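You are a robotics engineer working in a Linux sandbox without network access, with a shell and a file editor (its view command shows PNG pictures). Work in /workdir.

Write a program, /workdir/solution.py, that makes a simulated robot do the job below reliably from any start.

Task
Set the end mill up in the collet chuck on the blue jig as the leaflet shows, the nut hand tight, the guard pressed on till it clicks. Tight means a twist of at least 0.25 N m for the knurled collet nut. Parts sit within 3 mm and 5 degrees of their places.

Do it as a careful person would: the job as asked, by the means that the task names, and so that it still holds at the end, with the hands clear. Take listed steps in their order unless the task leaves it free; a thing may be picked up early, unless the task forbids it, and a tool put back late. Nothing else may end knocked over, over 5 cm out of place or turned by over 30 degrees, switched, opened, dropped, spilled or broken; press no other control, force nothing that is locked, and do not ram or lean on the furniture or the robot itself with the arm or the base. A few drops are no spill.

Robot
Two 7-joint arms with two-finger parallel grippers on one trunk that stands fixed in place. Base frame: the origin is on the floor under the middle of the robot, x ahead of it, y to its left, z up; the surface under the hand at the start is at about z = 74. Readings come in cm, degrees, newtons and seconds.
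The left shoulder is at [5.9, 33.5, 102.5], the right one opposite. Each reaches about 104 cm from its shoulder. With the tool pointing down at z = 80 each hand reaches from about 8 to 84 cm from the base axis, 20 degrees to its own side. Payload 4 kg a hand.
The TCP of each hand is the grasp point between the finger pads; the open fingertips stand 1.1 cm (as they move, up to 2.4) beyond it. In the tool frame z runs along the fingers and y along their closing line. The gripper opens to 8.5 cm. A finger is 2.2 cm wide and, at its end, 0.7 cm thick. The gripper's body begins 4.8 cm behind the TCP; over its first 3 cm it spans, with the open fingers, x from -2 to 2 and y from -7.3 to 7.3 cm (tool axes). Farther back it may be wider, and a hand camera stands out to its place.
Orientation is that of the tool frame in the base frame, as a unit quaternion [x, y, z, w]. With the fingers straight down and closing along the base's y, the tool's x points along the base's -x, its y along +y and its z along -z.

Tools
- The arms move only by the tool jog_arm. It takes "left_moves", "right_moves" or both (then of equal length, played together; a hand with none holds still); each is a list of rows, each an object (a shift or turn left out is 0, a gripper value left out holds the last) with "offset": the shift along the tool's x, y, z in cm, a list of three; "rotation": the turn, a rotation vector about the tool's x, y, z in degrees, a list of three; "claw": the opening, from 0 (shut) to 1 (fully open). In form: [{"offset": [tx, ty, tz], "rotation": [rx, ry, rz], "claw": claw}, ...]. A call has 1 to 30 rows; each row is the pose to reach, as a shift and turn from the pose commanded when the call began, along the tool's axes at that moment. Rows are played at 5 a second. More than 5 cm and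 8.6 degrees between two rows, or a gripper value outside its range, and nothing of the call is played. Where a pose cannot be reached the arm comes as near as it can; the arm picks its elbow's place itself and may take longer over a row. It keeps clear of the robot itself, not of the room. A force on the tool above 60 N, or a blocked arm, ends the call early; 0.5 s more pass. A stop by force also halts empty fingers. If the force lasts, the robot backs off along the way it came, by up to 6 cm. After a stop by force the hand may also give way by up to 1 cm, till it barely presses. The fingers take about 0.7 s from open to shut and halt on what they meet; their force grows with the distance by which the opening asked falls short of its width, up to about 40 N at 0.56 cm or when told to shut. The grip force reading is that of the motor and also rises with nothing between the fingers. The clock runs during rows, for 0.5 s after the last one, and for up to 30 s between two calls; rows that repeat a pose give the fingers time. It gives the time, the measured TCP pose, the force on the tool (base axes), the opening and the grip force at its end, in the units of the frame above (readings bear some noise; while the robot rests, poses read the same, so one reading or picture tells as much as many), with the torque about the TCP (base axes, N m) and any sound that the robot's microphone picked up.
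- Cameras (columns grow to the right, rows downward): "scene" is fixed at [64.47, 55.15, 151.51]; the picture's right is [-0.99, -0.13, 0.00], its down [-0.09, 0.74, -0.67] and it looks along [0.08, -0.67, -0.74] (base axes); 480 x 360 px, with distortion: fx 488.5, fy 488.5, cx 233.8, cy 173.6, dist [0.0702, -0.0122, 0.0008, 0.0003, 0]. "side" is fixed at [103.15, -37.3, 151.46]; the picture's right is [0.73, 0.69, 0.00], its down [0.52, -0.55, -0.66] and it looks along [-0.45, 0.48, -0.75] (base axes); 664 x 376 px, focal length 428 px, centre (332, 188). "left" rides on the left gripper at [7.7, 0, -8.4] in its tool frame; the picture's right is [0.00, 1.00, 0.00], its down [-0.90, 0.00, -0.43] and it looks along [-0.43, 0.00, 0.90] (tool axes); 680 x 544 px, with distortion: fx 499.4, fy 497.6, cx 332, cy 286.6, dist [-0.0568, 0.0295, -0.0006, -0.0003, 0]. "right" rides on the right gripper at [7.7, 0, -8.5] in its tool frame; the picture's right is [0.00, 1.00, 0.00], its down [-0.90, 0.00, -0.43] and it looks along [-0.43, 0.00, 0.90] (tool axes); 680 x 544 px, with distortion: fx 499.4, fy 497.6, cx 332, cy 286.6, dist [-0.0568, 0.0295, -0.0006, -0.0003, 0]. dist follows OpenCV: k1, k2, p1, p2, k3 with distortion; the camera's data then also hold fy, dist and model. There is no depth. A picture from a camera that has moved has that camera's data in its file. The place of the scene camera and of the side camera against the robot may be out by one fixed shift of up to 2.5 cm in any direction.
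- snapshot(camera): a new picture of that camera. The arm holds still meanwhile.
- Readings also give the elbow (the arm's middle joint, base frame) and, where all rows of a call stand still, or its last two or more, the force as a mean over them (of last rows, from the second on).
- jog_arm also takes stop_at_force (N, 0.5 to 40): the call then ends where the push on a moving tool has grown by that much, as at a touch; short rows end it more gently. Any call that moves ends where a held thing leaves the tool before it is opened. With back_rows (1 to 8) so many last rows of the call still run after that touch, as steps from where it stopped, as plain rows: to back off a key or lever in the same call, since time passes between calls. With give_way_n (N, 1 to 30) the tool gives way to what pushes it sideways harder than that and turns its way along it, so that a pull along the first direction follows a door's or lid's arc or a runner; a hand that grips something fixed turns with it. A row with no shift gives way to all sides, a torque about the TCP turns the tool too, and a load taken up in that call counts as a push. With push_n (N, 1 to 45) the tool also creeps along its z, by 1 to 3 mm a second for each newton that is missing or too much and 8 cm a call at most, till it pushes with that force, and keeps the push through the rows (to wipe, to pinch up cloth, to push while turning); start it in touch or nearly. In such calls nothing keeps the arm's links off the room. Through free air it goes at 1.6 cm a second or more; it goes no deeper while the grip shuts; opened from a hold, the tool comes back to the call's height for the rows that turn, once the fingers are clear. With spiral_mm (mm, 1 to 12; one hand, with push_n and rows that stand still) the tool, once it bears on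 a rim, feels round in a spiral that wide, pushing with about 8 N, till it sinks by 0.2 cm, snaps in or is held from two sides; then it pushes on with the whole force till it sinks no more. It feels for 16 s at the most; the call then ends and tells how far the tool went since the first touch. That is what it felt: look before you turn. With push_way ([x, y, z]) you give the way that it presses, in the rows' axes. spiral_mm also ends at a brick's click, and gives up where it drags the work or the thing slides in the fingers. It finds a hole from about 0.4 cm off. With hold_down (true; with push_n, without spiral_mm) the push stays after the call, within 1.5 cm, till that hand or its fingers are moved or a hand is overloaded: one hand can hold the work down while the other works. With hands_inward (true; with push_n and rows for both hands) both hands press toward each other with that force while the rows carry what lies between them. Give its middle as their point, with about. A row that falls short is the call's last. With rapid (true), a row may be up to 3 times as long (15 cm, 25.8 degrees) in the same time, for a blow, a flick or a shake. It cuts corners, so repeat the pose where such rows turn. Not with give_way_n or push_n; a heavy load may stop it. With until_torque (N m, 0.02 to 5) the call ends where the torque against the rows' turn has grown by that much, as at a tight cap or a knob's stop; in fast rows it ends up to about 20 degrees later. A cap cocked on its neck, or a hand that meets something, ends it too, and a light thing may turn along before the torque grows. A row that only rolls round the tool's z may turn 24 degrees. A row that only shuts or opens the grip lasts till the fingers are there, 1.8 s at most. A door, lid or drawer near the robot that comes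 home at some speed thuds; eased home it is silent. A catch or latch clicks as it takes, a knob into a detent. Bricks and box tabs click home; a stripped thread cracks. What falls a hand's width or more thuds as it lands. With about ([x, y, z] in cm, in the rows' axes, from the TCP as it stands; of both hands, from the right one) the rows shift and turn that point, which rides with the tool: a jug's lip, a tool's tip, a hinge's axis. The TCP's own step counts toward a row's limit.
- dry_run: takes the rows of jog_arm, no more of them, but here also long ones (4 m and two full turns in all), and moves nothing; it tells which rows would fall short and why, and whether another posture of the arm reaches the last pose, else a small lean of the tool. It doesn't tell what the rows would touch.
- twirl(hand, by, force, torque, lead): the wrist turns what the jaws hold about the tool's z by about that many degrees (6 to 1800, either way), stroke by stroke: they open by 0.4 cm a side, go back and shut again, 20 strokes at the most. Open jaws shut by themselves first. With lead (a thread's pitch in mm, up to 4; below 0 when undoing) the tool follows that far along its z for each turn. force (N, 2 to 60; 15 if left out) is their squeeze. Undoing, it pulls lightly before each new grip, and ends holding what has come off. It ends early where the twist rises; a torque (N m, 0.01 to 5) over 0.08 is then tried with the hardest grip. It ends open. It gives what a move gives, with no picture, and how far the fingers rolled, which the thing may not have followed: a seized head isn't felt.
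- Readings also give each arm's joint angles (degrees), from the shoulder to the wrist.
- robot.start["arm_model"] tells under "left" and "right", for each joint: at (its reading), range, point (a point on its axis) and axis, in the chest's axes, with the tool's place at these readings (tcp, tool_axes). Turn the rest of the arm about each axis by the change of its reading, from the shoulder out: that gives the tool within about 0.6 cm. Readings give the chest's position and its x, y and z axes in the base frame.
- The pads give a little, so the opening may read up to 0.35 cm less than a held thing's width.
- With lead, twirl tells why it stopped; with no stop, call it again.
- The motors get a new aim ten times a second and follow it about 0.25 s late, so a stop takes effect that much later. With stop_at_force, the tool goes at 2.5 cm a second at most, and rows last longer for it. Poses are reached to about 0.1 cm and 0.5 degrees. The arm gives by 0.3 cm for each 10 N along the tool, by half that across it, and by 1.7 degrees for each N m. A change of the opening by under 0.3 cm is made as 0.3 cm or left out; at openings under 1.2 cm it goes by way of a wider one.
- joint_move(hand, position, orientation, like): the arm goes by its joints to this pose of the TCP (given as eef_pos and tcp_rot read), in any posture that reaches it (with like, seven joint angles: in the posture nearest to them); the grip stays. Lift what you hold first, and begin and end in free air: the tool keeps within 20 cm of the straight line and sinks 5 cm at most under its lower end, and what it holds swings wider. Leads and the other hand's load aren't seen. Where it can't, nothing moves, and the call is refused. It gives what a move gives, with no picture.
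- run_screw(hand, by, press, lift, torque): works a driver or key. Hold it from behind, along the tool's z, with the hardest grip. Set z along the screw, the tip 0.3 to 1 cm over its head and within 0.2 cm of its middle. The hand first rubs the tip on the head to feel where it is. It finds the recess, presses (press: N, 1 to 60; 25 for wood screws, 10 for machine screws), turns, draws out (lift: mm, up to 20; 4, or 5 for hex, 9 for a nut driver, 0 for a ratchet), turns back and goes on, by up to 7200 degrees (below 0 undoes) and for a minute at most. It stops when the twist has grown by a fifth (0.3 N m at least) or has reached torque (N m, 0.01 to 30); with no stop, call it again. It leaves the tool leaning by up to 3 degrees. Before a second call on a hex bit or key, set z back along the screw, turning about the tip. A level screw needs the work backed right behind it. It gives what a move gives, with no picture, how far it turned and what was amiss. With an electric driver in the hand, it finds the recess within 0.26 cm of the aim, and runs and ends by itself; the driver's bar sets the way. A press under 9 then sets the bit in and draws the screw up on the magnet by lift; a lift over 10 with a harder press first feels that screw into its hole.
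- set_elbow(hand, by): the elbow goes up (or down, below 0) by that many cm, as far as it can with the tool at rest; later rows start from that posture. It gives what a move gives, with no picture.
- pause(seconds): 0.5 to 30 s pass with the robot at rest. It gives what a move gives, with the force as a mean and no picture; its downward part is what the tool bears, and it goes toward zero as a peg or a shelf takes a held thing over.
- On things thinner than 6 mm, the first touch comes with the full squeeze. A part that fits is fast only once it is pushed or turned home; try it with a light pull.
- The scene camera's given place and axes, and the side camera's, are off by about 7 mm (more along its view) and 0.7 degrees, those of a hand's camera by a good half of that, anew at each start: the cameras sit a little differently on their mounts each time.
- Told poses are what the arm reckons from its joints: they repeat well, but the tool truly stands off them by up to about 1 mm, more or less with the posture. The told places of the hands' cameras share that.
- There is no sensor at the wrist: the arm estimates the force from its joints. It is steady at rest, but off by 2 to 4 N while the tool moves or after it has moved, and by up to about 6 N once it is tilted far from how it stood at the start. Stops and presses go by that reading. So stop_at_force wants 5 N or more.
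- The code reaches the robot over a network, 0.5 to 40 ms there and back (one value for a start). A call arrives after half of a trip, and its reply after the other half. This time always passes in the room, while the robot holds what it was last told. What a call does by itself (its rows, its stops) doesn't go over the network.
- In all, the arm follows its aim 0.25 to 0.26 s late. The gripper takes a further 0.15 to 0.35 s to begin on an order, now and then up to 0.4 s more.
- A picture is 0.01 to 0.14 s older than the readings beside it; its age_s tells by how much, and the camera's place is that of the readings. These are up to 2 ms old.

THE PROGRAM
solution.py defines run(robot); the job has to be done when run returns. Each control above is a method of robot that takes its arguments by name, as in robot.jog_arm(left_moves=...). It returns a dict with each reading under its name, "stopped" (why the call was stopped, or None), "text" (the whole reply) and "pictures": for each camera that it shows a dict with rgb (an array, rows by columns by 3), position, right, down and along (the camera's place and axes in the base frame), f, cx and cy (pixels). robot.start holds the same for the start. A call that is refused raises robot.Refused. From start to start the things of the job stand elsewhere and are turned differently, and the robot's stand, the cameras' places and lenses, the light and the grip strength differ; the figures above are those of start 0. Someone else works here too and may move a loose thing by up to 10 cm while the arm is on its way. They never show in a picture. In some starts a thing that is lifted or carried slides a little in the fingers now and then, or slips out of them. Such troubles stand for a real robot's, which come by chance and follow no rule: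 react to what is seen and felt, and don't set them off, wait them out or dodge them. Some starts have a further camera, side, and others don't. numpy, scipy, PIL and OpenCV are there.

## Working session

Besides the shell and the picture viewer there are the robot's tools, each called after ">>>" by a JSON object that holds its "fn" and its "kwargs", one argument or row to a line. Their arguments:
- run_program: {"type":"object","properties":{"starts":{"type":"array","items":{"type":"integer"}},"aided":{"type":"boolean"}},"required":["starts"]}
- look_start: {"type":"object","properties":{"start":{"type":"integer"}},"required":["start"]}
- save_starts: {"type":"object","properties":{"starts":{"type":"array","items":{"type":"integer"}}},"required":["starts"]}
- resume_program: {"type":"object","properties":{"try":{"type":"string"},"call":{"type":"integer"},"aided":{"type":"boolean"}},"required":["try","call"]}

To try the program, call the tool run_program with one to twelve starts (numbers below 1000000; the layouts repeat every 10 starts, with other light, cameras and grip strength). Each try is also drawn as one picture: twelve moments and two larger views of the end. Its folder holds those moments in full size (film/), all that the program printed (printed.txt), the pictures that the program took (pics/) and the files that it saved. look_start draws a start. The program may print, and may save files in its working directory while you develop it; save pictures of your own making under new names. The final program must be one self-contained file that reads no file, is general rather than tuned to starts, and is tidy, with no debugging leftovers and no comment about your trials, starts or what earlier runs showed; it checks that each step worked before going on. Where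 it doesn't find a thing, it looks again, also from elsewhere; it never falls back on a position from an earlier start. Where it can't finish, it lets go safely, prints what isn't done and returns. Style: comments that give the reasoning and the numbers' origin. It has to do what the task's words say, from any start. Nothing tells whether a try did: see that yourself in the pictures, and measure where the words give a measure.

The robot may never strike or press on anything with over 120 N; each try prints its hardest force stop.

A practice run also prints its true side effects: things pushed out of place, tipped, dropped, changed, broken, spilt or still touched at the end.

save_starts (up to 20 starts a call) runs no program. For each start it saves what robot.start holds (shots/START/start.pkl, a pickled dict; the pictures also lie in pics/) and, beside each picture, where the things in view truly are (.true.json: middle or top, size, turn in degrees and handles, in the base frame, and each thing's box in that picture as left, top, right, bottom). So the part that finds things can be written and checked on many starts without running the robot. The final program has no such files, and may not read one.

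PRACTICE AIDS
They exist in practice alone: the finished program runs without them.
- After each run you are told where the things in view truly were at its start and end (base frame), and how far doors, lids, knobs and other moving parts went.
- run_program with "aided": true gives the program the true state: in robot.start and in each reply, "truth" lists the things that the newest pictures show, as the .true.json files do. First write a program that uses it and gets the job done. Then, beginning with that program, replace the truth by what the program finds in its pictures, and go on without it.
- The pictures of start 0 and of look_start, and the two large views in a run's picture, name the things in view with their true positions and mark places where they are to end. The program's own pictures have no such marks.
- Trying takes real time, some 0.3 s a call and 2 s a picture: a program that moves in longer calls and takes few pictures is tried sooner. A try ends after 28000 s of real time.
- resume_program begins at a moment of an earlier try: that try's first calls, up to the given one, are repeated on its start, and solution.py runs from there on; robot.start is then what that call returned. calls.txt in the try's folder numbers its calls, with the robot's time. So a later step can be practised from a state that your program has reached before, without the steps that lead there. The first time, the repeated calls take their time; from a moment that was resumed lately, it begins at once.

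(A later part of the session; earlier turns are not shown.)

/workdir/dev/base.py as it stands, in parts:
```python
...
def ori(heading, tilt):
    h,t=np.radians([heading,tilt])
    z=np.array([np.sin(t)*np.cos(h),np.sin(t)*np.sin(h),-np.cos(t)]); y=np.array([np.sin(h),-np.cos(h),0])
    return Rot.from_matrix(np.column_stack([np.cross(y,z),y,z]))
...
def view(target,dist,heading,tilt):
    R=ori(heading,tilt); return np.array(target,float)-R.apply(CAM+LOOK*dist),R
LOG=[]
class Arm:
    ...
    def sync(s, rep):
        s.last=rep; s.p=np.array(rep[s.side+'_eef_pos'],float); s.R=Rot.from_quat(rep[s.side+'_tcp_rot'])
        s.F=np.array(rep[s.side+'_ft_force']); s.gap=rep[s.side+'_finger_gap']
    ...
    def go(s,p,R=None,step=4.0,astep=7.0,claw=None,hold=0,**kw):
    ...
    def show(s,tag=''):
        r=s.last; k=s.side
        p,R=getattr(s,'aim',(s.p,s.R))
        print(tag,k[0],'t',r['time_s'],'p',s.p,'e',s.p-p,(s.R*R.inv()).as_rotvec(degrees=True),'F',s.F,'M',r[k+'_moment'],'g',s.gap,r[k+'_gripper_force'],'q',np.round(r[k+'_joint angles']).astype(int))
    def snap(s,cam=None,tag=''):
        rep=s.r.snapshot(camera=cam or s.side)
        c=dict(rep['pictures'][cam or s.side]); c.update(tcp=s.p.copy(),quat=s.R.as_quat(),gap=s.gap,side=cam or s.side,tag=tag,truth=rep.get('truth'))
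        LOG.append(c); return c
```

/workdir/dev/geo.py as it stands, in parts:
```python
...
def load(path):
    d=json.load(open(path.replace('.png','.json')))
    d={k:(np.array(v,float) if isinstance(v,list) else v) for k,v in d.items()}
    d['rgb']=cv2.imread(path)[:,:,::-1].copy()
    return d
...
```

```bash
cd /workdir; cut -c1-210 runs/003_start0/printed.txt | head -40; ls runs/003_start0; cat > dev/lm.py <<'EOF'
import sys,pickle,cv2,numpy as np
def tile(ims,cols,out):
    h=max(i.shape[0] for i in ims); w=max(i.shape[1] for i in ims)
    ims=[cv2.copyMakeBorder(i,0,h-i.shape[0],0,w-i.shape[1],0) for i in ims]
    while len(ims)%cols: ims.append(np.zeros_like(ims[0]))
    cv2.imwrite(out,np.vstack([np.hstack(ims[i:i+cols]) for i in range(0,len(ims),cols)])[:,:,::-1])
if __name__=='__main__':
    L=pickle.load(open(sys.argv[1],'rb')); out=sys.argv[2]; cols=int(sys.argv[3]); sc=float(sys.argv[4])
    idx=eval(sys.argv[5]) if len(sys.argv)>5 else range(len(L))
    ims=[]
    for i in idx:
        im=cv2.resize(np.array(L[i]['rgb']),None,fx=sc,fy=sc,interpolation=cv2.INTER_CUBIC if sc>1 else cv2.INTER_AREA)
        cv2.putText(im,f"{i} {L[i]['side']} {L[i]['tag']}",(3,14),0,0.5,(255,0,0),1); ims.append(im)
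    tile(ims,cols,out)
EOF
python3 dev/lm.py runs/003_start0/log.pkl /tmp/a.png 4 0.7 'list(range(2,18))'
```

```text
   >> None ['right hand out of reach, approached as far as the arm can: row 4 (row 4: joint 6, 7 at its end (1 is at the shoulder); short by 0.2 cm and 19.0 degrees)']
 l t 2.8 p [ 49.89  21.54 103.99] e [0. 0. 0.] [0. 0. 0.] F [-1.4 -0.3  0.5] M [0.06, 0.1, -0.18] g 8.51 0.2 q [ 57  32  72  84 -31  85  40]
 r t 5.0 p [ 49.25 -22.53 102.02] e [0. 0. 0.] [0. 0. 0.] F [1.2 1.  1.5] M [-0.15, 0.13, 0.07] g 8.51 0.1 q [ -22   69 -118   86   69  117  175]
   >> None ['right hand out of reach, approached as far as the arm can: row 1 (row 1: joint 6, 7 at its end (1 is at the shoulder); short by 0.5 cm and 7.0 degrees)']
 l t 6.6 p [ 48.07  31.99 104.  ] e [ 0.07 -0.01  0.  ] [-0.28  0.22 -0.42] F [-1.1  0.6 -1.2] M [0.12, -0.07, -0.36] g 8.51 0.1 q [ 97  12 115 119 -36  44  48]
 r t 7.4 p [ 49.25 -22.53 102.04] e [ 1.25  9.47 -1.96] [  28.3    23.27 -117.43] F [1.  1.2 1.2] M [-0.08, 0.02, -0.02] g 8.51 0.0 q [ -22   69 -118   86   69  117  175]
   >> None ['right hand out of reach, approached as far as the arm can: row 1 (row 1: joint 6, 7 at its end (1 is at the shoulder); short by 1.3 cm and 7.0 degrees)']
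 r t 8.1 p [ 49.17 -22.38 101.94] e [-17.7  -21.56   3.69] [  30.89   32.05 -129.9 ] F [1.5 0.5 1.9] M [0.07, 0.3, 0.0] g 8.51 0.1 q [ -22   69 -118   86   69  117  175]
   >> None ['right hand out of reach, approached as far as the arm can: row 1 (row 1: joint 6, 7 at its end (1 is at the shoulder); short by 1.5 cm and 7.0 degrees)']
 r t 8.9 p [ 49.16 -22.26 101.88] e [-18.91 -22.    11.52] [  30.73   32.11 -129.51] F [1.5 0.5 0.6] M [0.04, 0.28, 0.0] g 8.51 0.1 q [ -22   69 -118   86   70  117  176]
   >> None ['right hand out of reach, approached as far as the arm can: row 1 (row 1: joint 6, 7 at its end (1 is at the shoulder); short by 2.1 cm and 7.0 degrees)']
 r t 9.7 p [ 49.14 -22.17 101.85] e [-18.53 -24.96  11.49] [ 34.95  19.18 -96.21] F [ 1.1 -0.4  0.4] M [0.22, 0.03, 0.01] g 8.51 0.1 q [ -22   69 -118   86   69  117  176]
   >> None ['right hand out of reach, approached as far as the arm can: row 1 (row 1: joint 6, 7 at its end (1 is at the shoulder); short by 1.2 cm and 7.0 degrees)']
 r t 10.5 p [ 49.14 -22.04 101.75] e [-21.4  -19.31  11.39] [  21.7   48.4 -166. ] F [ 1.1 -1.2  0.2] M [0.27, -0.01, 0.07] g 8.51 0.0 q [ -22   69 -118   87   70  117  176]
   >> None ['right hand out of reach, approached as far as the arm can: row 1 (row 1: joint 6, 7 at its end (1 is at the shoulder); short by 1.2 cm and 6.0 degrees)']
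 r t 11.3 p [ 49.1  -21.93 101.62] e [-15.15 -19.89  11.89] [  47.51   49.63 -120.4 ] F [ 1.  -0.2  0. ] M [0.22, 0.23, -0.13] g 8.51 0.1 q [ -21   70 -118   88   71  118  175]
   >> None ['right hand out of reach, approached as far as the arm can: row 1 (row 1: joint 6, 7 at its end (1 is at the shoulder); short by 0.9 cm and 6.0 degrees)']
 r t 12.1 p [ 49.09 -21.79 101.51] e [-18.45 -14.76  10.04] [  35.02   70.52 -148.95] F [ 0.6  0.2 -0.2] M [-0.09, 0.02, 0.04] g 8.51 0.1 q [ -21   70 -118   88   71  117  175]
   >> None ['right hand out of reach, approached as far as the arm can: row 1 (row 1: joint 6, 7 at its end (1 is at the shoulder); short by 1.5 cm and 6.0 degrees)']
 r t 12.9 p [ 49.15 -21.59 101.4 ] e [-13.28 -24.39   9.93] [ 53.39  32.09 -92.76] F [ 0.9 -0.2  0.1] M [-0.08, 0.1, 0.17] g 8.51 0.1 q [ -21   70 -118   88   71  117  176]
   >> None ['right hand out of reach, approached as far as the arm can: row 1 (row 1: joint 6, 7 at its end (1 is at the shoulder); short by 1.6 cm and 6.0 degrees)']
 r t 13.8 p [ 49.13 -21.5  101.32] e [-21.06 -22.23  12.07] [  20.71   18.53 -130.31] F [ 1.  -0.1  0.3] M [0.01, 0.06, -0.07] g 8.51 0.0 q [ -21   70 -118   88   71  117  176]
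   >> None ['right hand out of reach, approached as far as the arm can: row 1 (row 1: joint 6, 7 at its end (1 is at the shoulder); short by 1.0 cm and 6.0 degrees)']
 r t 14.6 p [ 49.06 -21.42 101.31] e [-16.01  -3.24   8.56] [  29.33   21.   -113.35] F [ 1.6  0.  -0.7] M [0.12, 0.19, 0.03] g 8.51 0.0 q [ -21   70 -118   89   71  117  176]
   >> None ['right hand out of reach, approached as far as the arm can: row 1 (row 1: joint 6, 7 at its end (1 is at the shoulder); short by 1.3 cm and 7.0 degrees)']
 r t 15.4 p [ 49.07 -21.31 101.21] e [-15.82  -9.14  15.43] [  29.1    20.44 -113.38] F [2.2 0.2 0. ] M [0.07, 0.4, -0.01] g 8.51 0.0 q [ -20   70 -118   89   71  117  176]
   >> None ['right hand out of reach, approached as far as the arm can: row 1 (row 1: joint 6, 7 at its end (1 is at the shoulder); short by 1.2 cm and 7.0 degrees)']
 r t 16.2 p [ 49.05 -21.32 101.09] e [-16.72  -3.26  13.31] [  28.92   20.67 -112.84] F [2.9 0.3 0.5] M [-0.07, 0.57, 0.07] g 8.51 0.0 q [ -20   70 -118   89   72  118  176]
   >> None ['right hand out of reach, approached as far as the arm can: row 1 (row 1: joint 6, 7 at its end (1 is at the shoulder); short by 1.3 cm and 7.0 degrees)']
 r t 17.0 p [ 49.02 -21.22 100.98] e [-17.37   2.85  15.2 ] [  29.46   20.44 -112.67] F [ 2.6 -0.4  0. ] M [0.06, 0.46, -0.05] g 8.51 0.2 q [ -20   70 -118   90   72  117  175]
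   >> None ['right hand out of reach, approached as far as the arm can: row 1 (row 1: joint 6, 7 at its end (1 is at the shoulder); short by 0.8 cm and 6.0 degrees)']
 r t 17.8 p [ 48.92 -21.19 100.87] e [-8.44 -2.3  13.17] [ 64.02  48.58 -94.55] F [ 2.8 -0.6 -0.4] M [0.08, 0.31, -0.05] g 8.51 0.0 q [ -20   70 -118   90   72  117  175]
   >> None ['right hand out of reach, approached as far as the arm can: row 1 (row 1: joint 6, 7 at its end (1 is at the shoulder); short by 1.1 cm and 6.0 degrees)']
 r t 18.6 p [ 48.93 -21.07 100.67] e [-11.5   -8.55  15.79] [ 59.3   44.62 -96.57] F [ 2.3 -0.7  0. ] M [0.16, 0.39, 0.01] g 8.51 0.0 q [ -20   70 -118   91   72  117  176]
   >> None ['right hand out of reach, approached as far as the arm can: row 1 (row 1: joint 6, 7 at its end (1 is at the shoulder); short by 1.1 cm and 6.0 degrees)']
 r t 19.4 p [ 48.83 -20.93 100.5 ] e [ -7.28 -13.26  19.72] [  28.79   22.19 -120.6 ] F [2.3 0.  0.2] M [0.05, 0.34, -0.05] g 8.51 0.0 q [ -20   70 -118   92   73  117  175]
   >> None ['right hand out of reach, approached as far as the arm can: row 1 (row 1: joint 6, 7 at its end (1 is at the shoulder); short by 0.9 cm and 6.0 degrees)']
 r t 20.2 p [ 48.78 -20.83 100.31] e [ -3.24 -11.67  18.  ] [  53.28   49.86 -107.25] F [ 2.6 -0.6  0.4] M [0.19, 0.32, 0.02] g 8.51 0.1 q [ -19   71 -118   92   74  117  176]
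   >> None ['right hand out of reach, approached as far as the arm can: row 1 (row 1: joint 6, 7 at its end (1 is at the shoulder); short by 0.4 cm and 4.0 degrees)']
 r t 24.1 p [ 42.8  -21.06 108.11] e [-5.2  10.94  4.11] [  28.95   17.81 -106.84] F [ 2.4 -0.7  1. ] M [0.11, 0.35, 0.13] g 6.05 0.1 q [ -22   58 -121   92   61  117  175]
calls.txt
film
film.png
log.pkl
pics
printed.txt
solution.py
```

View /tmp/a.png

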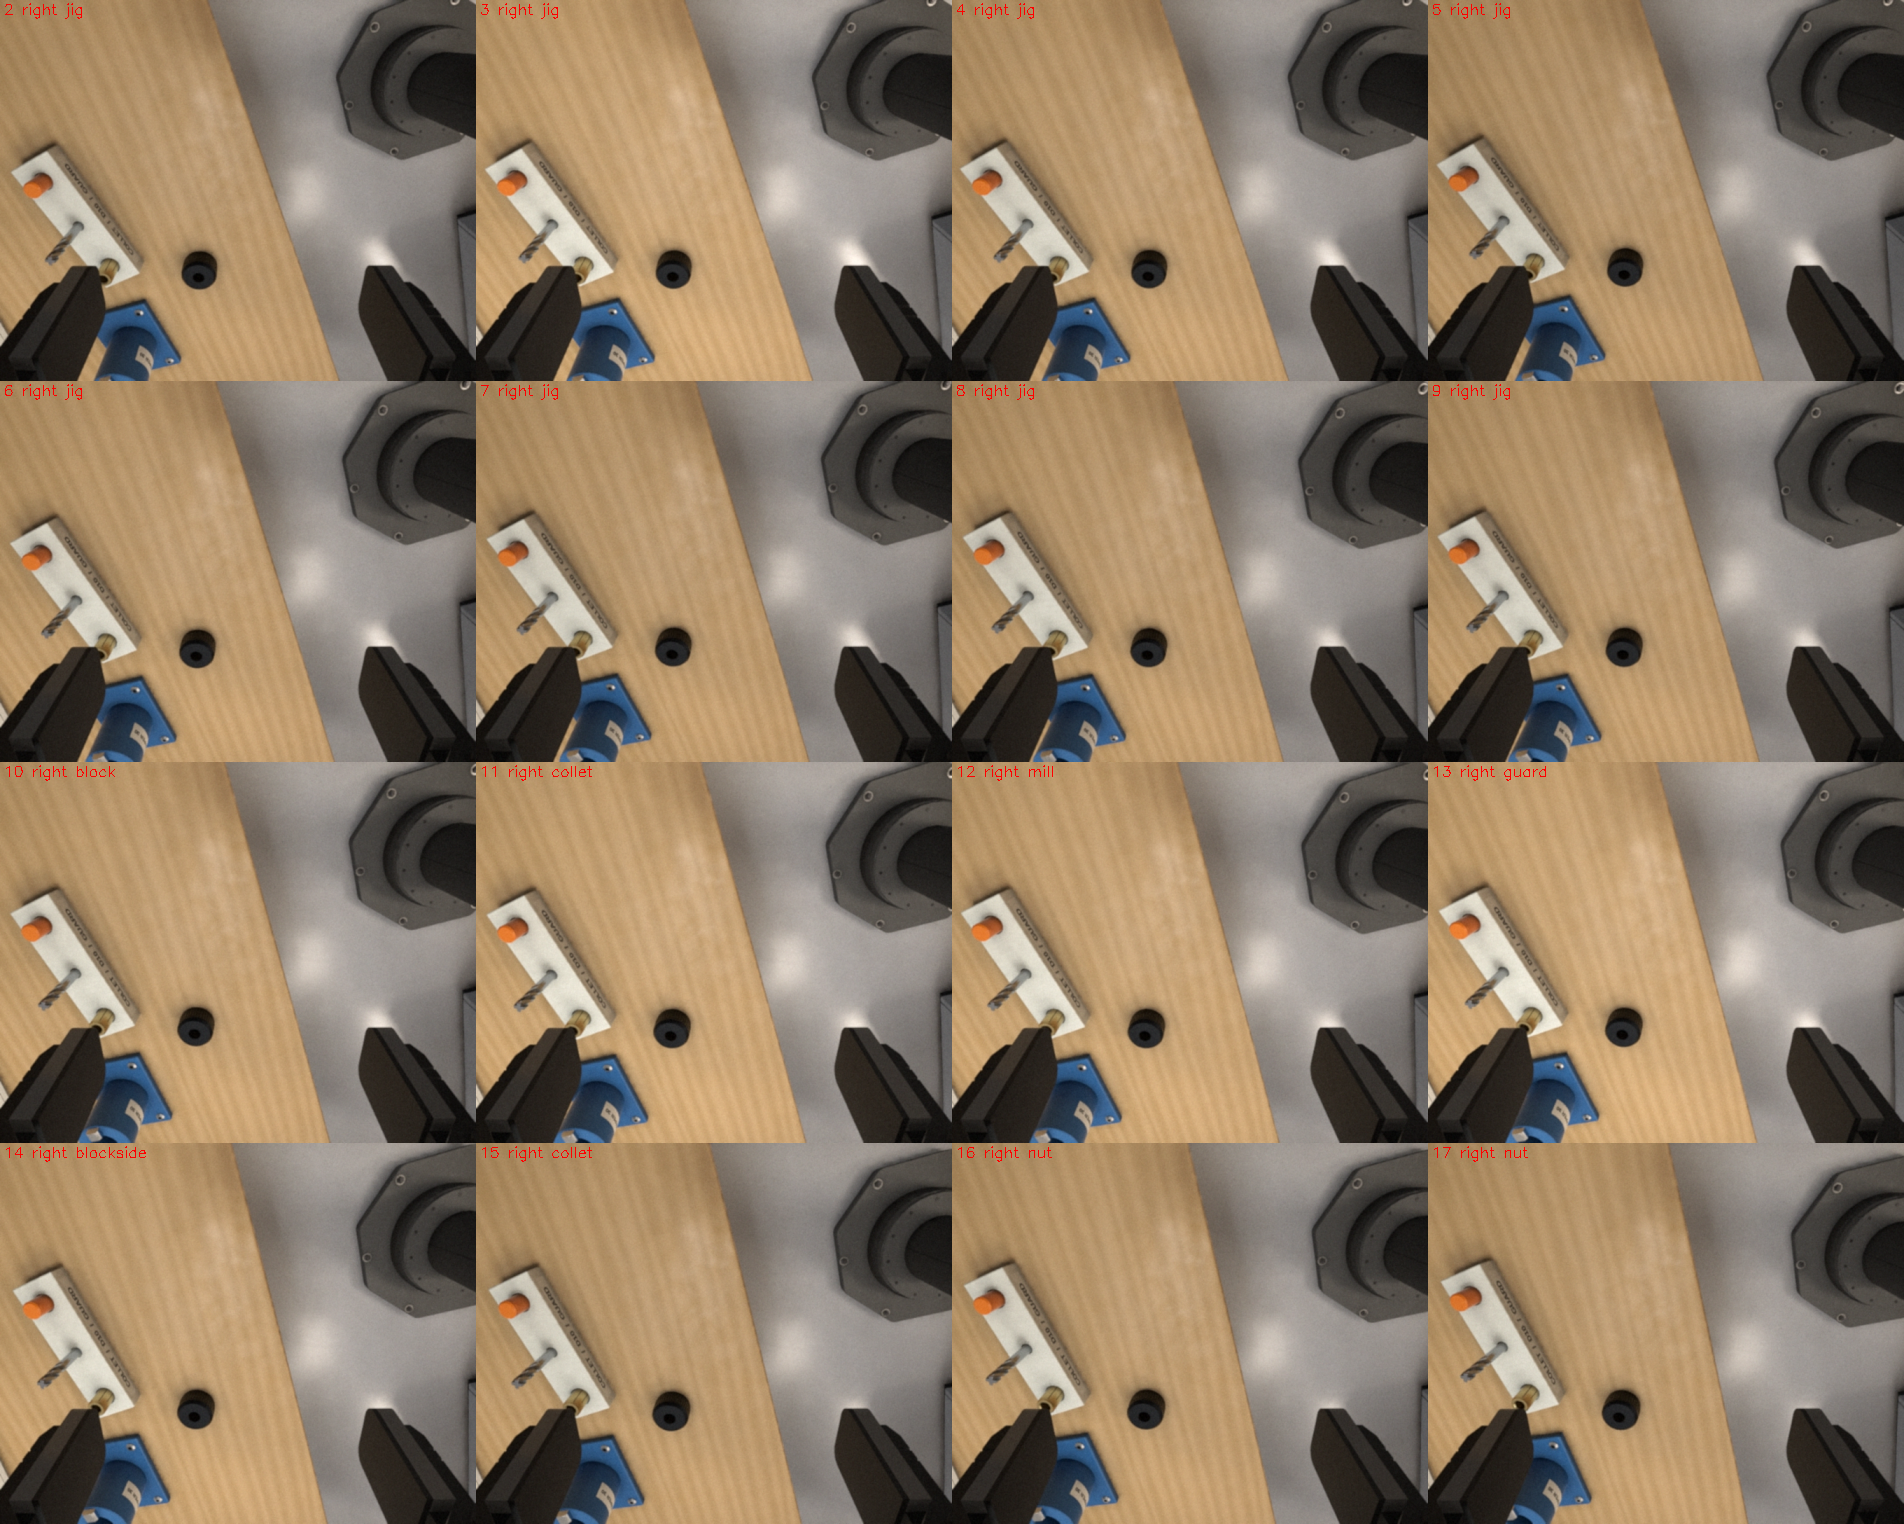

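```bash
cd /workdir; grep '^ l' runs/003_start0/printed.txt | cut -c1-210 | head -9; python3 dev/lm.py runs/003_start0/log.pkl /tmp/a.png 4 0.7 'list(range(25,38))+[39,41,44]'
```

```text
 l t 2.8 p [ 49.89  21.54 103.99] e [0. 0. 0.] [0. 0. 0.] F [-1.4 -0.3  0.5] M [0.06, 0.1, -0.18] g 8.51 0.2 q [ 57  32  72  84 -31  85  40]
 l t 6.6 p [ 48.07  31.99 104.  ] e [ 0.07 -0.01  0.  ] [-0.28  0.22 -0.42] F [-1.1  0.6 -1.2] M [0.12, -0.07, -0.36] g 8.51 0.1 q [ 97  12 115 119 -36  44  48]
 l t 39.1 p [66.89  4.65 98.08] e [ 0.02  0.03 -0.17] [ 0.76 -0.07  0.3 ] F [ 0.1  1.8 -0.8] M [-0.12, 0.25, -0.44] g 8.51 0.0 q [ 58  41  58  88 -60  42  44]
 l t 40.3 p [68.    3.98 90.33] e [-0.07 -0.08 -0.03] [-0.49  0.17 -0.23] F [ 0.9  0.4 -0.4] M [0.28, 0.17, -0.34] g 8.51 0.1 q [ 53  46  48  92 -71  34  55]
 l t 42.1 p [67.69  1.1  90.46] e [0.02 0.09 0.1 ] [-0.06  0.05  0.09] F [-0.1  0.5 -0.1] M [0.19, 0.14, -0.29] g 8.51 0.1 q [ 71  64  76  79 -56  48 -11]
 l t 44.9 p [70.58  6.47 90.3 ] e [ 0.04 -0.06 -0.06] [ 0.31 -0.   -0.24] F [ 1.3 -1.8 -0.7] M [0.34, 0.43, -0.05] g 8.51 0.0 q [ 13  47   4  73 -44  48  82]
 l t 47.7 p [64.22  5.83 89.8 ] e [-0.03 -0.01  0.07] [-0.29 -0.11 -0.02] F [ 2.3  0.7 -0.4] M [0.2, 0.31, -0.59] g 8.51 0.0 q [-12  55 -59 116 -39 -47  65]
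 l t 49.5 p [67.49 10.86 91.43] e [-0.05  0.03 -0.04] [ 0.13 -0.21  0.06] F [ 1.2 -1.9  0.4] M [0.36, 0.32, -0.15] g 8.51 0.1 q [-31  57 -55  96 -20  13  84]
 l t 52.2 p [62.53  0.98 91.5 ] e [ 0.1  -0.02  0.03] [-0.14  0.17 -0.03] F [ 2.5  3.3 -0.5] M [-0.07, 0.33, -0.63] g 8.51 0.1 q [ 17  54 -52 101 -70 -74  55]
```

View /tmp/a.png

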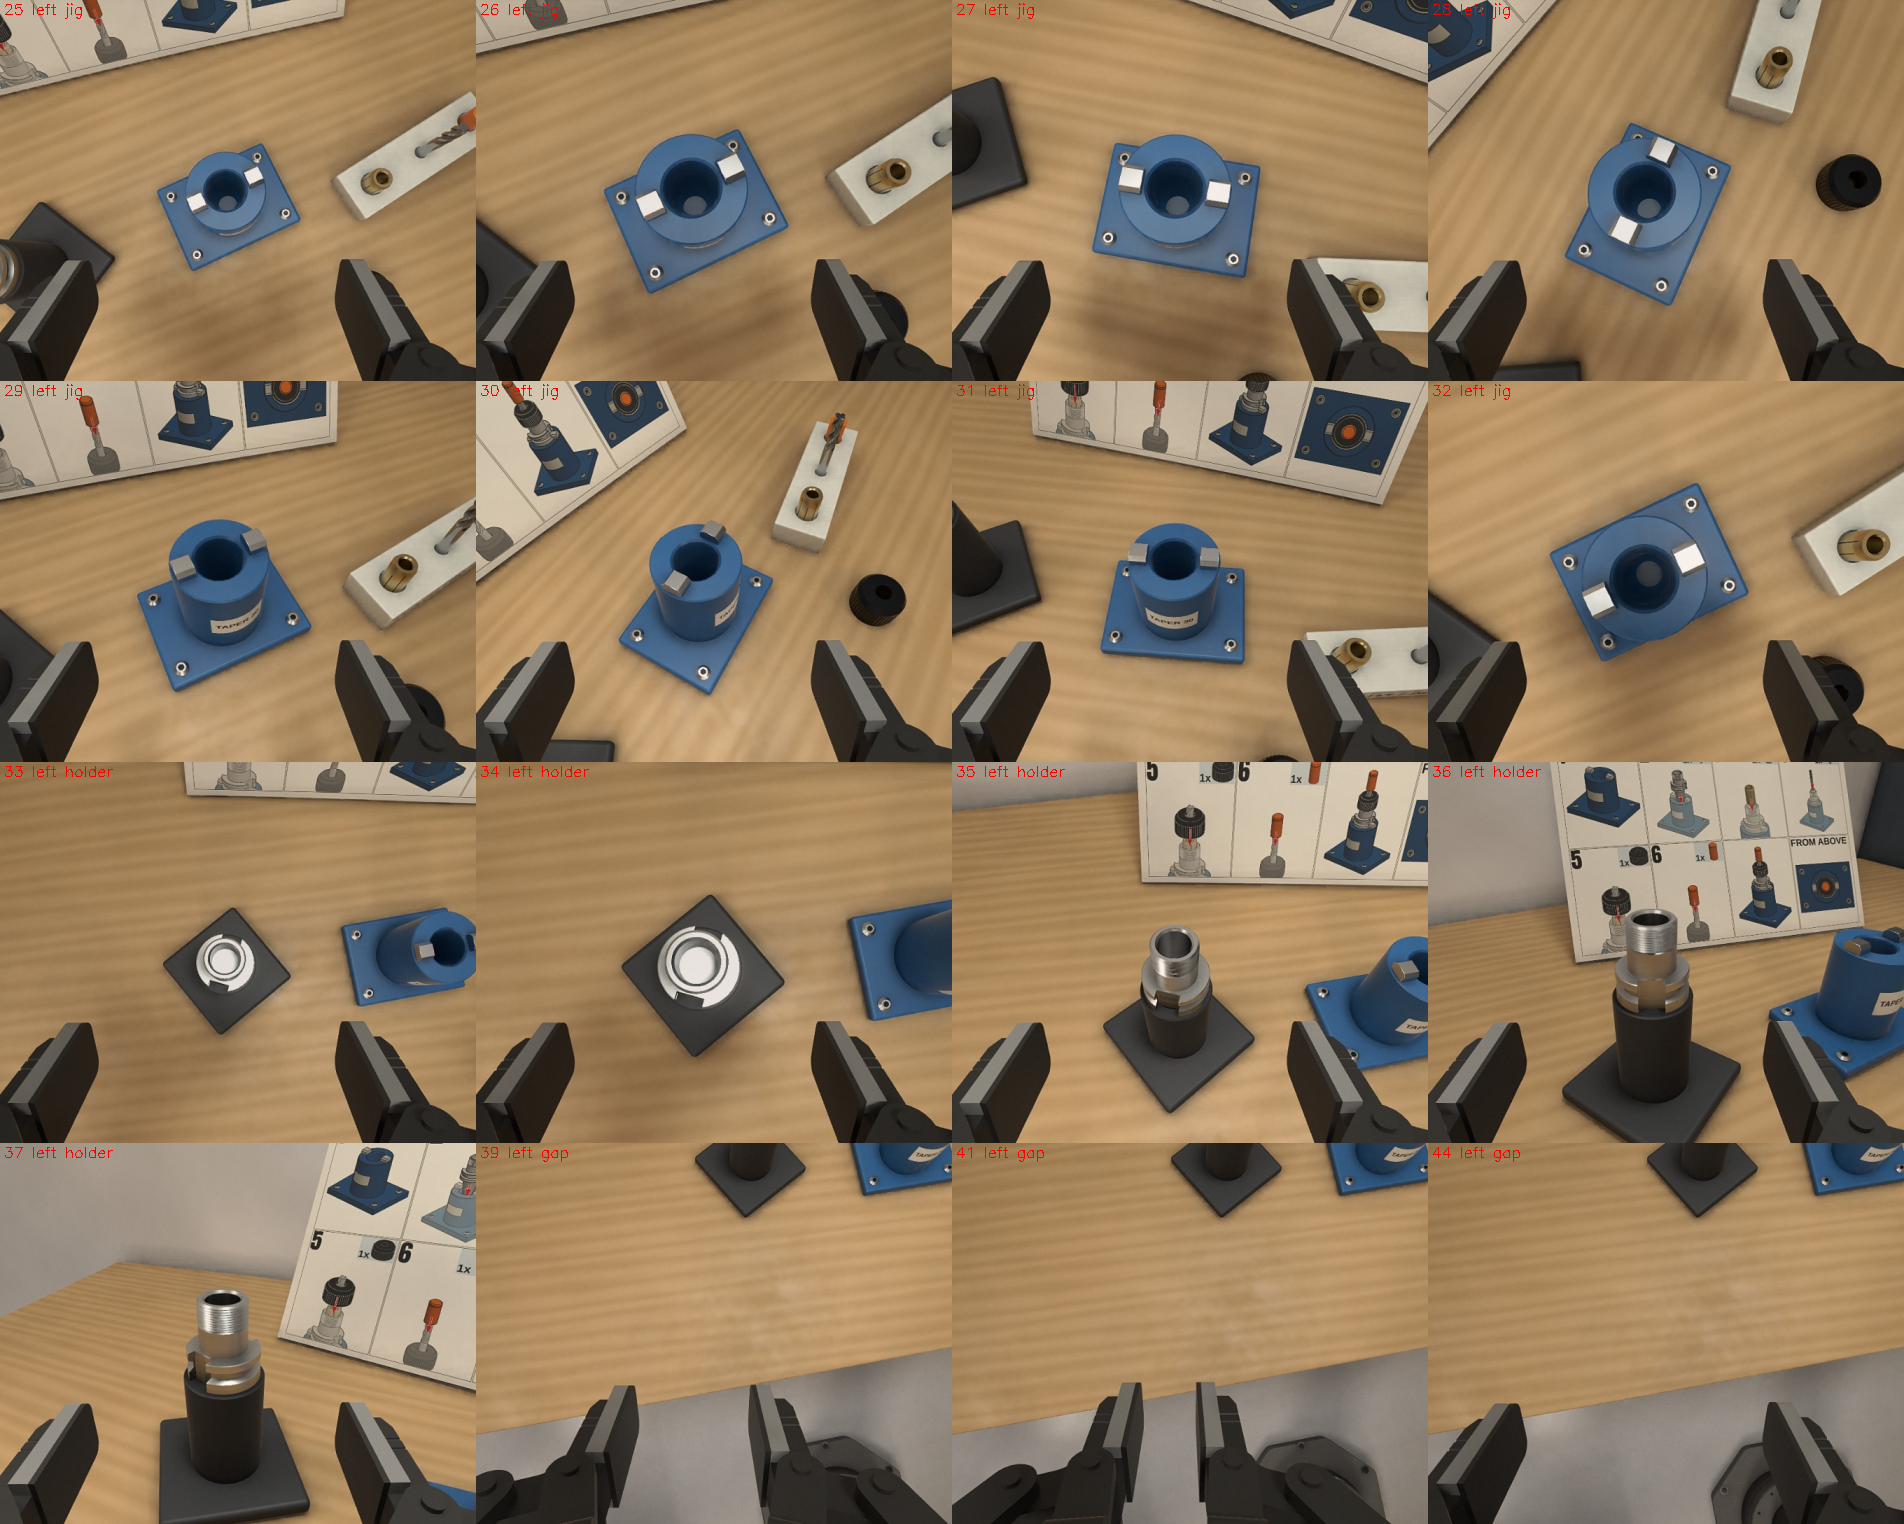

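```bash
cd /workdir; cat > dev/kin.py <<'EOF'
import numpy as np, pickle
from scipy.spatial.transform import Rotation as Rot
from scipy.optimize import least_squares
from base import ori
S=pickle.load(open('/workdir/shots/0/start.pkl','rb')); CH=np.array(S['chest position'])
def fk(side,q):
    m=S['arm_model'][side]; P=np.array(m['point']); A=np.array(m['axis']); A=A/np.linalg.norm(A,axis=1)[:,None]
    R=np.eye(3); t=np.zeros(3); pts=[]; ax=[]
    for i in range(7):
        pts.append(R@P[i]+t+CH); ax.append(R@A[i])
        Ri=Rot.from_rotvec(A[i]*np.radians(q[i]-m['at'][i])).as_matrix()
        t=R@(P[i]-Ri@P[i])+t; R=R@Ri
    return R@np.array(m['tcp'])+t+CH, Rot.from_matrix(R@np.array(m['tool_axes']).T), np.array(pts), np.array(ax)
def jac(side,q):
    p,R,P,A=fk(side,q); return np.vstack([np.cross(A,p-P).T/100,A.T]),p,R,P
def track(side,q,p1,R1,n=40):
    q=np.array(q,float); p0,R0,_,_=fk(side,q); rv=(R1*R0.inv()).as_rotvec(); Q=[]
    for k in range(1,n+1):
        pt=p0+(np.array(p1)-p0)*k/n; Rt=Rot.from_rotvec(rv*k/n)*R0
        for it in range(4):
            J,p,R,_=jac(side,q); e=np.r_[(pt-p)/100,(Rt*R.inv()).as_rotvec()]
            q=q+np.degrees(J.T@np.linalg.solve(J@J.T+1e-5*np.eye(6),e))
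        Q.append(q)
    return np.array(Q)
def ik(side,p,R,like,w=0.003):
    def f(q):
        pp,RR,_,_=fk(side,q); return np.r_[pp-p,(RR*R.inv()).as_rotvec(degrees=True),w*(q-like)]
    return least_squares(f,np.array(like,float)).x
EOF
cd dev; python3 - <<'EOF'
from kin import *
q=np.array(S['left_joint angles']); p,R,_,_=fk('left',q); print(p)
print('flip',track('left',q,p,R*Rot.from_rotvec([0,0,-154],degrees=True))[-1].round())
q=[97,12,115,119,-36,44,48]
for p,h,t,real in [([66.89,4.65,98.08],-25,35,[58,41,58,88,-60,42,44]),([68,3.98,90.33],-25,35,[53,46,48,92,-71,34,55]),([67.69,1.1,90.46],10,35,[71,64,76,79,-56,48,-11]),([70.58,6.47,90.3],-65,35,[13,47,4,73,-44,48,82]),([64.22,5.83,89.8],-25,55,[-12,55,-59,116,-39,-47,65])]:
    print(track('left',q,p,ori(h,t))[-1].round(),real); q=real
like=np.array([-10,45,-40,90,55,45,-50.])
for p,h,t in [([50,-25,100],15,30),([68,-15,90],15,30),([68,-15,78],15,30),([72,-30,78],0,30),([57,-15,77],20,30),([57,-5,77],30,30),([73,2,99],27,30),([73,2,88],27,30),([73,2,88],-20,30),([73,2,88],75,30),([73,2,88],95,30)]:
    q=ik('right',np.array(p,float),ori(h,t),like); print(p,h,t,q.round(),fk('right',q)[2][3].round(), np.linalg.svd(jac('right',q)[0])[1][-1].round(3))
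EOF
```

```text
[ 49.91  21.57 103.94]
flip [13. 21. -3. 82.  1. 77. 11.]
[ 58.  40.  57.  89. -61.  42.  45.] [58, 41, 58, 88, -60, 42, 44]
[ 54.  46.  49.  92. -71.  34.  54.] [53, 46, 48, 92, -71, 34, 55]
[ 71.  64.  75.  79. -55.  48. -11.] [71, 64, 76, 79, -56, 48, -11]
[ 29.  50.  36.  74. -69.  62.  93.] [13, 47, 4, 73, -44, 48, 82]
[-15.  60. -66. 116. -42. -52.  74.] [-12, 55, -59, 116, -39, -47, 65]
[50, -25, 100] 15 30 [-57.  25. -85. 118.  49.  37. -40.] [ 14. -48. 141.] 0.103
[68, -15, 90] 15 30 [ -9.  44. -43.  92.  60.  34. -48.] [ 34. -38. 133.] 0.136
[68, -15, 78] 15 30 [ -4.  54. -34.  97.  86.  24. -74.] [ 40. -36. 128.] 0.082
[72, -30, 78] 0 30 [-12.  52. -25.  93.  75.  19. -68.] [ 38. -40. 128.] 0.079
[57, -15, 77] 20 30 [-17.  61. -57. 117. 114.  44. -93.] [ 41. -45. 124.] 0.13
[57, -5, 77] 30 30 [ -5.  60. -53. 109. 108.  38. -86.] [ 42. -37. 124.] 0.117
[73, 2, 99] 27 30 [  8.  53. -51.  57.  51.  57. -26.] [ 39. -29. 128.] 0.127
[73, 2, 88] 27 30 [  8.  58. -46.  66.  58.  44. -35.] [ 41. -29. 125.] 0.134
[73, 2, 88] -20 30 [ 28.  62. -30.  47.  57.  67. -80.] [ 39. -16. 122.] 0.11
[73, 2, 88] 75 30 [ -1.  73. -69.  47.  45.  63.  37.] [ 46. -34. 116.] 0.11
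[73, 2, 88] 95 30 [  8.  78. -69.  21.  38.  82.  68.] [ 47. -28. 112.] 0.054
```

```bash
cd /workdir
cat >> dev/base.py <<'EOF'
    def jm(s,p,R,like=(-5,50,-45,85,60,40,-45)):
        s.aim=(np.array(p,float),R)
        rep=s.r.joint_move(hand=s.side,position=list(map(float,p)),orientation=R.as_quat().tolist(),like=list(like)); s.sync(rep)
        extra=[l for l in rep['text'].split('\n') if not l.startswith(('left_','right_','time_s','chest','left joints','right joints'))]
        if extra or rep['stopped']: print('   >>',rep['stopped'],extra)
        return rep
EOF
cat > dev/e1.py <<'EOF'
def run(robot):
    L=Arm(robot,'left'); R=Arm(robot,'right')
    L.snap(tag='home'); R.snap(tag='home')
    PL=([55,28,104],ori(-10,30)); PR=([55,-28,104],ori(10,30))
    L.jm(*PL); R.jm(*PR); L.show(); R.show()
    J=[72.7,1.9,80]
    for A,sg,park in((R,1,PR),):
        for d,h,t in [(30,25,35),(22,25,35),(22,-10,35),(22,65,35),(24,25,55),(26,60,55),(26,-5,55),(20,25,22)]:
            A.go(*view(J,d,sg*h,t)); A.show(); A.snap(tag='jig')
        for T,d,h,t,tag in [([69.5,-17.4,78],26,10,30,'block'),([68.7,-11.5,79],18,10,30,'collet'),([69.5,-17.4,82],17,10,30,'mill'),([70.2,-23.4,79],18,10,30,'guard'),
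                ([69.5,-17.4,80],25,7,70,'blockside'),([68.7,-11.5,80],20,7,65,'collet'),([59.6,-6.4,76],16,20,30,'nut'),([59.6,-6.4,77],20,20,62,'nut')]:
                A.go(*view(T,d,h,t)); A.show(); A.snap(tag=tag)
        A.go(A.p+[-6,0,8]); A.go(*park); A.show()
    pickle.dump(LOG,open('log.pkl','wb'))
EOF
cat dev/base.py dev/e1.py > solution.py
```

```text
(no output)
```

>>> {"fn": "run_program", "kwargs": {
  "starts": [0],
  "aided": true
}}

```text
start 0: the program ran to its end; ended at 58 s after 38 calls; force stops 0; side effects: none; picture: runs/004_start0/film.png
truly, at the start (base frame, cm): taper holder middle [74.9, 21.2, 81.8], turned -26.0 degrees; collet middle [68.7, -11.5, 77.3], turned -83.0 degrees; long end mill middle [69.5, -17.4, 78.8], turned -83.0 degrees; knurled collet nut middle [59.6, -6.4, 75.3], turned -118.0 degrees; tip guard middle [70.2, -23.4, 77.2], turned -83.0 degrees; collet block middle [69.5, -17.4, 75.3], turned -83.0 degrees; holder stand middle [74.9, 21.2, 78.4], turned -61.0 degrees
truly, at the end (base frame, cm): taper holder middle [74.9, 21.2, 81.8], turned -26.0 degrees; collet middle [68.7, -11.5, 77.3], turned -83.0 degrees; long end mill middle [69.5, -17.4, 78.8], turned -83.0 degrees; knurled collet nut middle [59.6, -6.4, 75.3], turned -118.0 degrees; tip guard middle [70.2, -23.4, 77.2], turned -83.0 degrees; collet block middle [69.5, -17.4, 75.3], turned -83.0 degrees; holder stand middle [74.9, 21.2, 78.4], turned -61.0 degrees
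  2.83 90.39] e [-0.05  0.04  0.03] [ 0.2  -0.07  0.2 ] F [ 0.2 -0.2  1.1] M [0.23, 0.15, -0.03] g 8.51 0.0 q [ 30  50 -22  70  59  53 -85]
 r t 27.9 p [70.51 -2.83 90.33] e [-0.03 -0.1  -0.03] [ 0.23 -0.05 -0.  ] F [ 1.1  1.7 -0.6] M [-0.2, 0.18, 0.2] g 8.51 0.0 q [-14  67 -71  69  50  48  20]
 r t 31.1 p [64.32 -2.07 89.71] e [ 0.07 -0.03 -0.02] [-0.4   0.16 -0.05] F [ 2.1  0.8 -0.3] M [-0.17, 0.13, 0.04] g 8.51 0.1 q [ 46  40  24 114  14 -28 -26]
 r t 33.2 p [67.6  -6.98 91.36] e [ 0.06  0.05 -0.11] [-0.06 -0.24  0.12] F [ 1.   1.2 -0.9] M [-0.21, -0.12, 0.23] g 8.51 0.0 q [  8  43   4  97  89 -45 -52]
 r t 36.7 p [62.42  2.91 91.63] e [-0.01  0.11  0.16] [ 0.08  0.02 -0.13] F [ 1.9 -0.3 -0.4] M [-0.04, 0.21, -0.02] g 8.51 0.0 q [ 86  58  62  98 -14  11 -48]
 r t 38.9 p [70.17  0.71 89.25] e [-0.02 -0.02  0.  ] [ 0.19  0.09 -0.03] F [1.1 0.  1.2] M [-0.05, 0.13, 0.12] g 8.51 0.0 q [32 49  9 64 -9 46  2]
 r t 40.5 p [ 65.07 -18.24  92.81] e [ 0.   -0.06  0.06] [ 0.01 -0.14  0.21] F [2.6 0.5 0.6] M [-0.14, 0.31, -0.05] g 8.51 0.1 q [ 23  30  12  99 -10  22   4]
 r t 41.7 p [ 64.93 -12.1   85.79] e [0.04 0.07 0.01] [-0.13  0.22 -0.29] F [ 2.2 -0.3  1.3] M [-0.04, 0.33, 0.01] g 8.51 0.1 q [ 32  38  15  99 -10  14  -4]
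 r t 42.7 p [ 65.75 -18.06  87.85] e [-0.02 -0.    0.07] [0.26 0.25 0.05] F [1.5 0.6 1.1] M [0.01, 0.3, -0.08] g 8.51 0.0 q [ 20  35   8 100  -9  15   3]
 r t 44.0 p [ 66.45 -24.21  85.69] e [ 0.06 -0.14 -0.09] [-0.17 -0.29  0.05] F [ 1.5  1.6 -0.2] M [-0.21, 0.2, -0.02] g 8.51 0.1 q [  8  36   1 103  -9  10  11]
 r t 46.5 p [ 57.28 -18.76  87.73] e [-0.08  0.13  0.03] [-0.2   0.06  0.28] F [ 2.2 -0.1  0.7] M [-0.02, 0.05, 0.1] g 8.51 0.1 q [ 31  51   8 144 -15 -82 -10]
 r t 47.5 p [ 60.46 -12.54  84.91] e [ 0.03 -0.02  0.03] [-0.17 -0.23 -0.32] F [ 2.6 -0.4  1.1] M [-0.16, 0.3, 0.24] g 8.51 0.1 q [ 37  50   6 131 -24 -65  -5]
 r t 49.4 p [56.12 -7.65 80.81] e [0.01 0.02 0.03] [ 0.23  0.28 -0.13] F [ 1.1 -0.3  1.5] M [0.16, 0.34, 0.02] g 8.51 0.0 q [ 34  38   6 114 -18  -2   9]
 r t 51.5 p [52.02 -9.21 82.37] e [-0.   -0.05  0.06] [0.16 0.14 0.28] F [0.6 1.1 0.1] M [-0.06, 0.21, 0.09] g 8.51 0.0 q [ 33  54  -2 143 -13 -79  -3]
   >> None ['right hand out of reach, approached as far as the arm can: row 1 (row 1: joint 4 at its end (1 is at the shoulder); short by 0.8 cm and 0.0 degrees)']
 r t 57.5 p [ 55.04 -28.03 103.91] e [ 0.04 -0.03 -0.09] [ 0.04  0.12 -0.01] F [1.5 1.5 1.8] M [-0.16, 0.34, 0.02] g 8.51 0.0 q [ 33   8  34 109 -15  36  19]
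```

```bash
cd /workdir; head -5 runs/004_start0/printed.txt | cut -c1-210 ; python3 - <<'EOF'
import sys; sys.path.insert(0,'dev')
from lm import *
L=pickle.load(open('runs/004_start0/log.pkl','rb'))
ims=[]
for i in range(10,18):
    im=np.array(L[i]['rgb'])[137:437,182:482]; im=cv2.resize(im,None,fx=1.6,fy=1.6,interpolation=cv2.INTER_CUBIC)
    cv2.putText(im,f"{i} {L[i]['tag']}",(3,14),0,0.5,(255,0,0),1); ims.append(im)
tile(ims,4,'/tmp/a.png')
EOF
```

```text
 l t 9.6 p [ 54.99  28.06 103.99] e [-0.01  0.06 -0.01] [-0.13  0.1  -0.14] F [-0.4  1.3 -1.7] M [-0.14, 0.06, -0.35] g 8.51 0.1 q [-50  18 -67 106  28  39 -20]
 r t 18.4 p [ 54.98 -28.02 104.01] e [-0.02 -0.02  0.01] [-0.28  0.31  0.26] F [ 1.2  0.7 -0.2] M [-0.17, 0.05, 0.1] g 8.51 0.1 q [-49  18 -67 106  29  39 -20]
 r t 21.3 p [67.06 -0.92 98.44] e [ 0.19 -0.1   0.19] [ 0.34 -0.2  -0.21] F [1.9 0.8 0.9] M [-0.16, 0.16, 0.04] g 8.51 0.1 q [  3  41 -45  82  54  39 -42]
 r t 22.5 p [68.08 -0.22 90.39] e [0.01 0.04 0.03] [-0.14 -0.19 -0.23] F [2.8 0.8 1.1] M [-0.28, 0.5, -0.03] g 8.51 0.1 q [  9  46 -36  85  62  30 -51]
 r t 24.8 p [67.62  2.83 90.39] e [-0.05  0.04  0.03] [ 0.2  -0.07  0.2 ] F [ 0.2 -0.2  1.1] M [0.23, 0.15, -0.03] g 8.51 0.0 q [ 30  50 -22  70  59  53 -85]
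```

View /tmp/a.png

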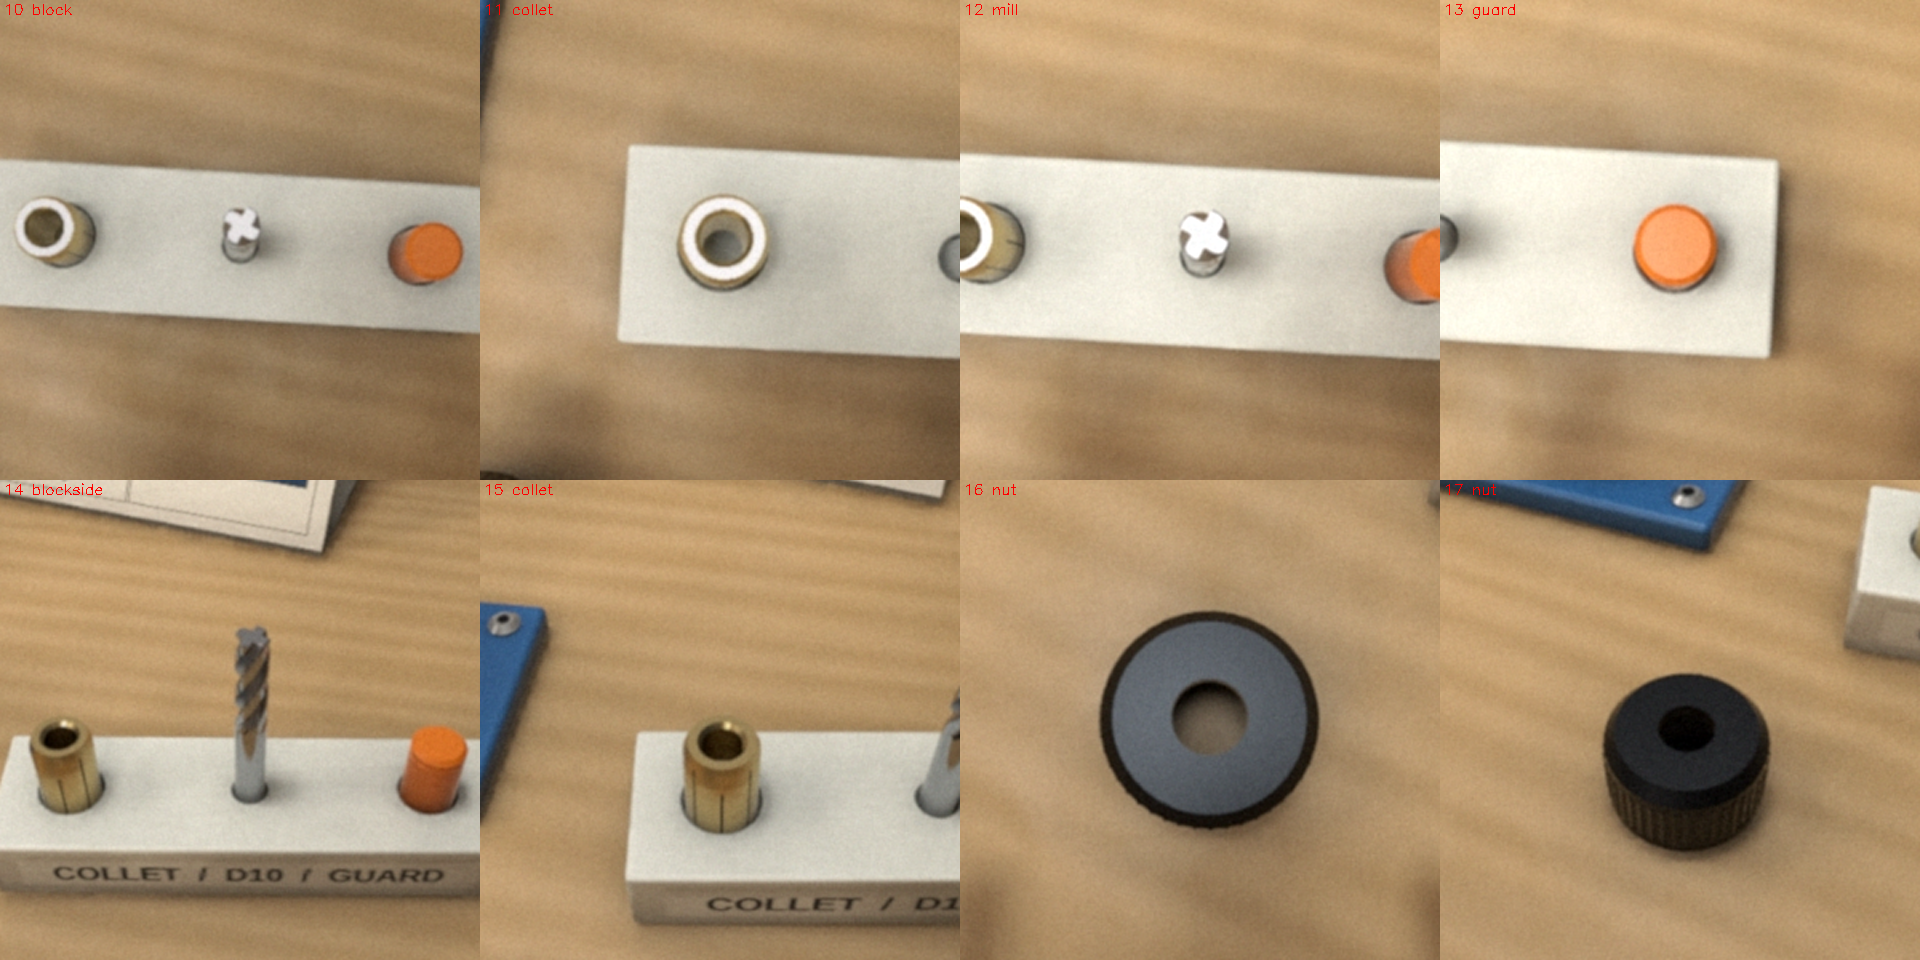

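```bash
cd /workdir; python3 - <<'EOF'
import sys; sys.path.insert(0,'dev')
from lm import *
L=pickle.load(open('runs/004_start0/log.pkl','rb')); M=pickle.load(open('runs/003_start0/log.pkl','rb'))
ims=[]
for c,(u,v),h in [(L[3],(325,295),140),(L[6],(325,305),140),(M[34],(318,290),80),(M[36],(318,290),90)]:
    im=np.array(c['rgb'])[v-h:v+h,u-h:u+h]; im=cv2.resize(im,(720,720),interpolation=cv2.INTER_CUBIC)
    ims.append(im)
tile(ims,2,'/tmp/a.png')
EOF
```

```text
(no output)
```

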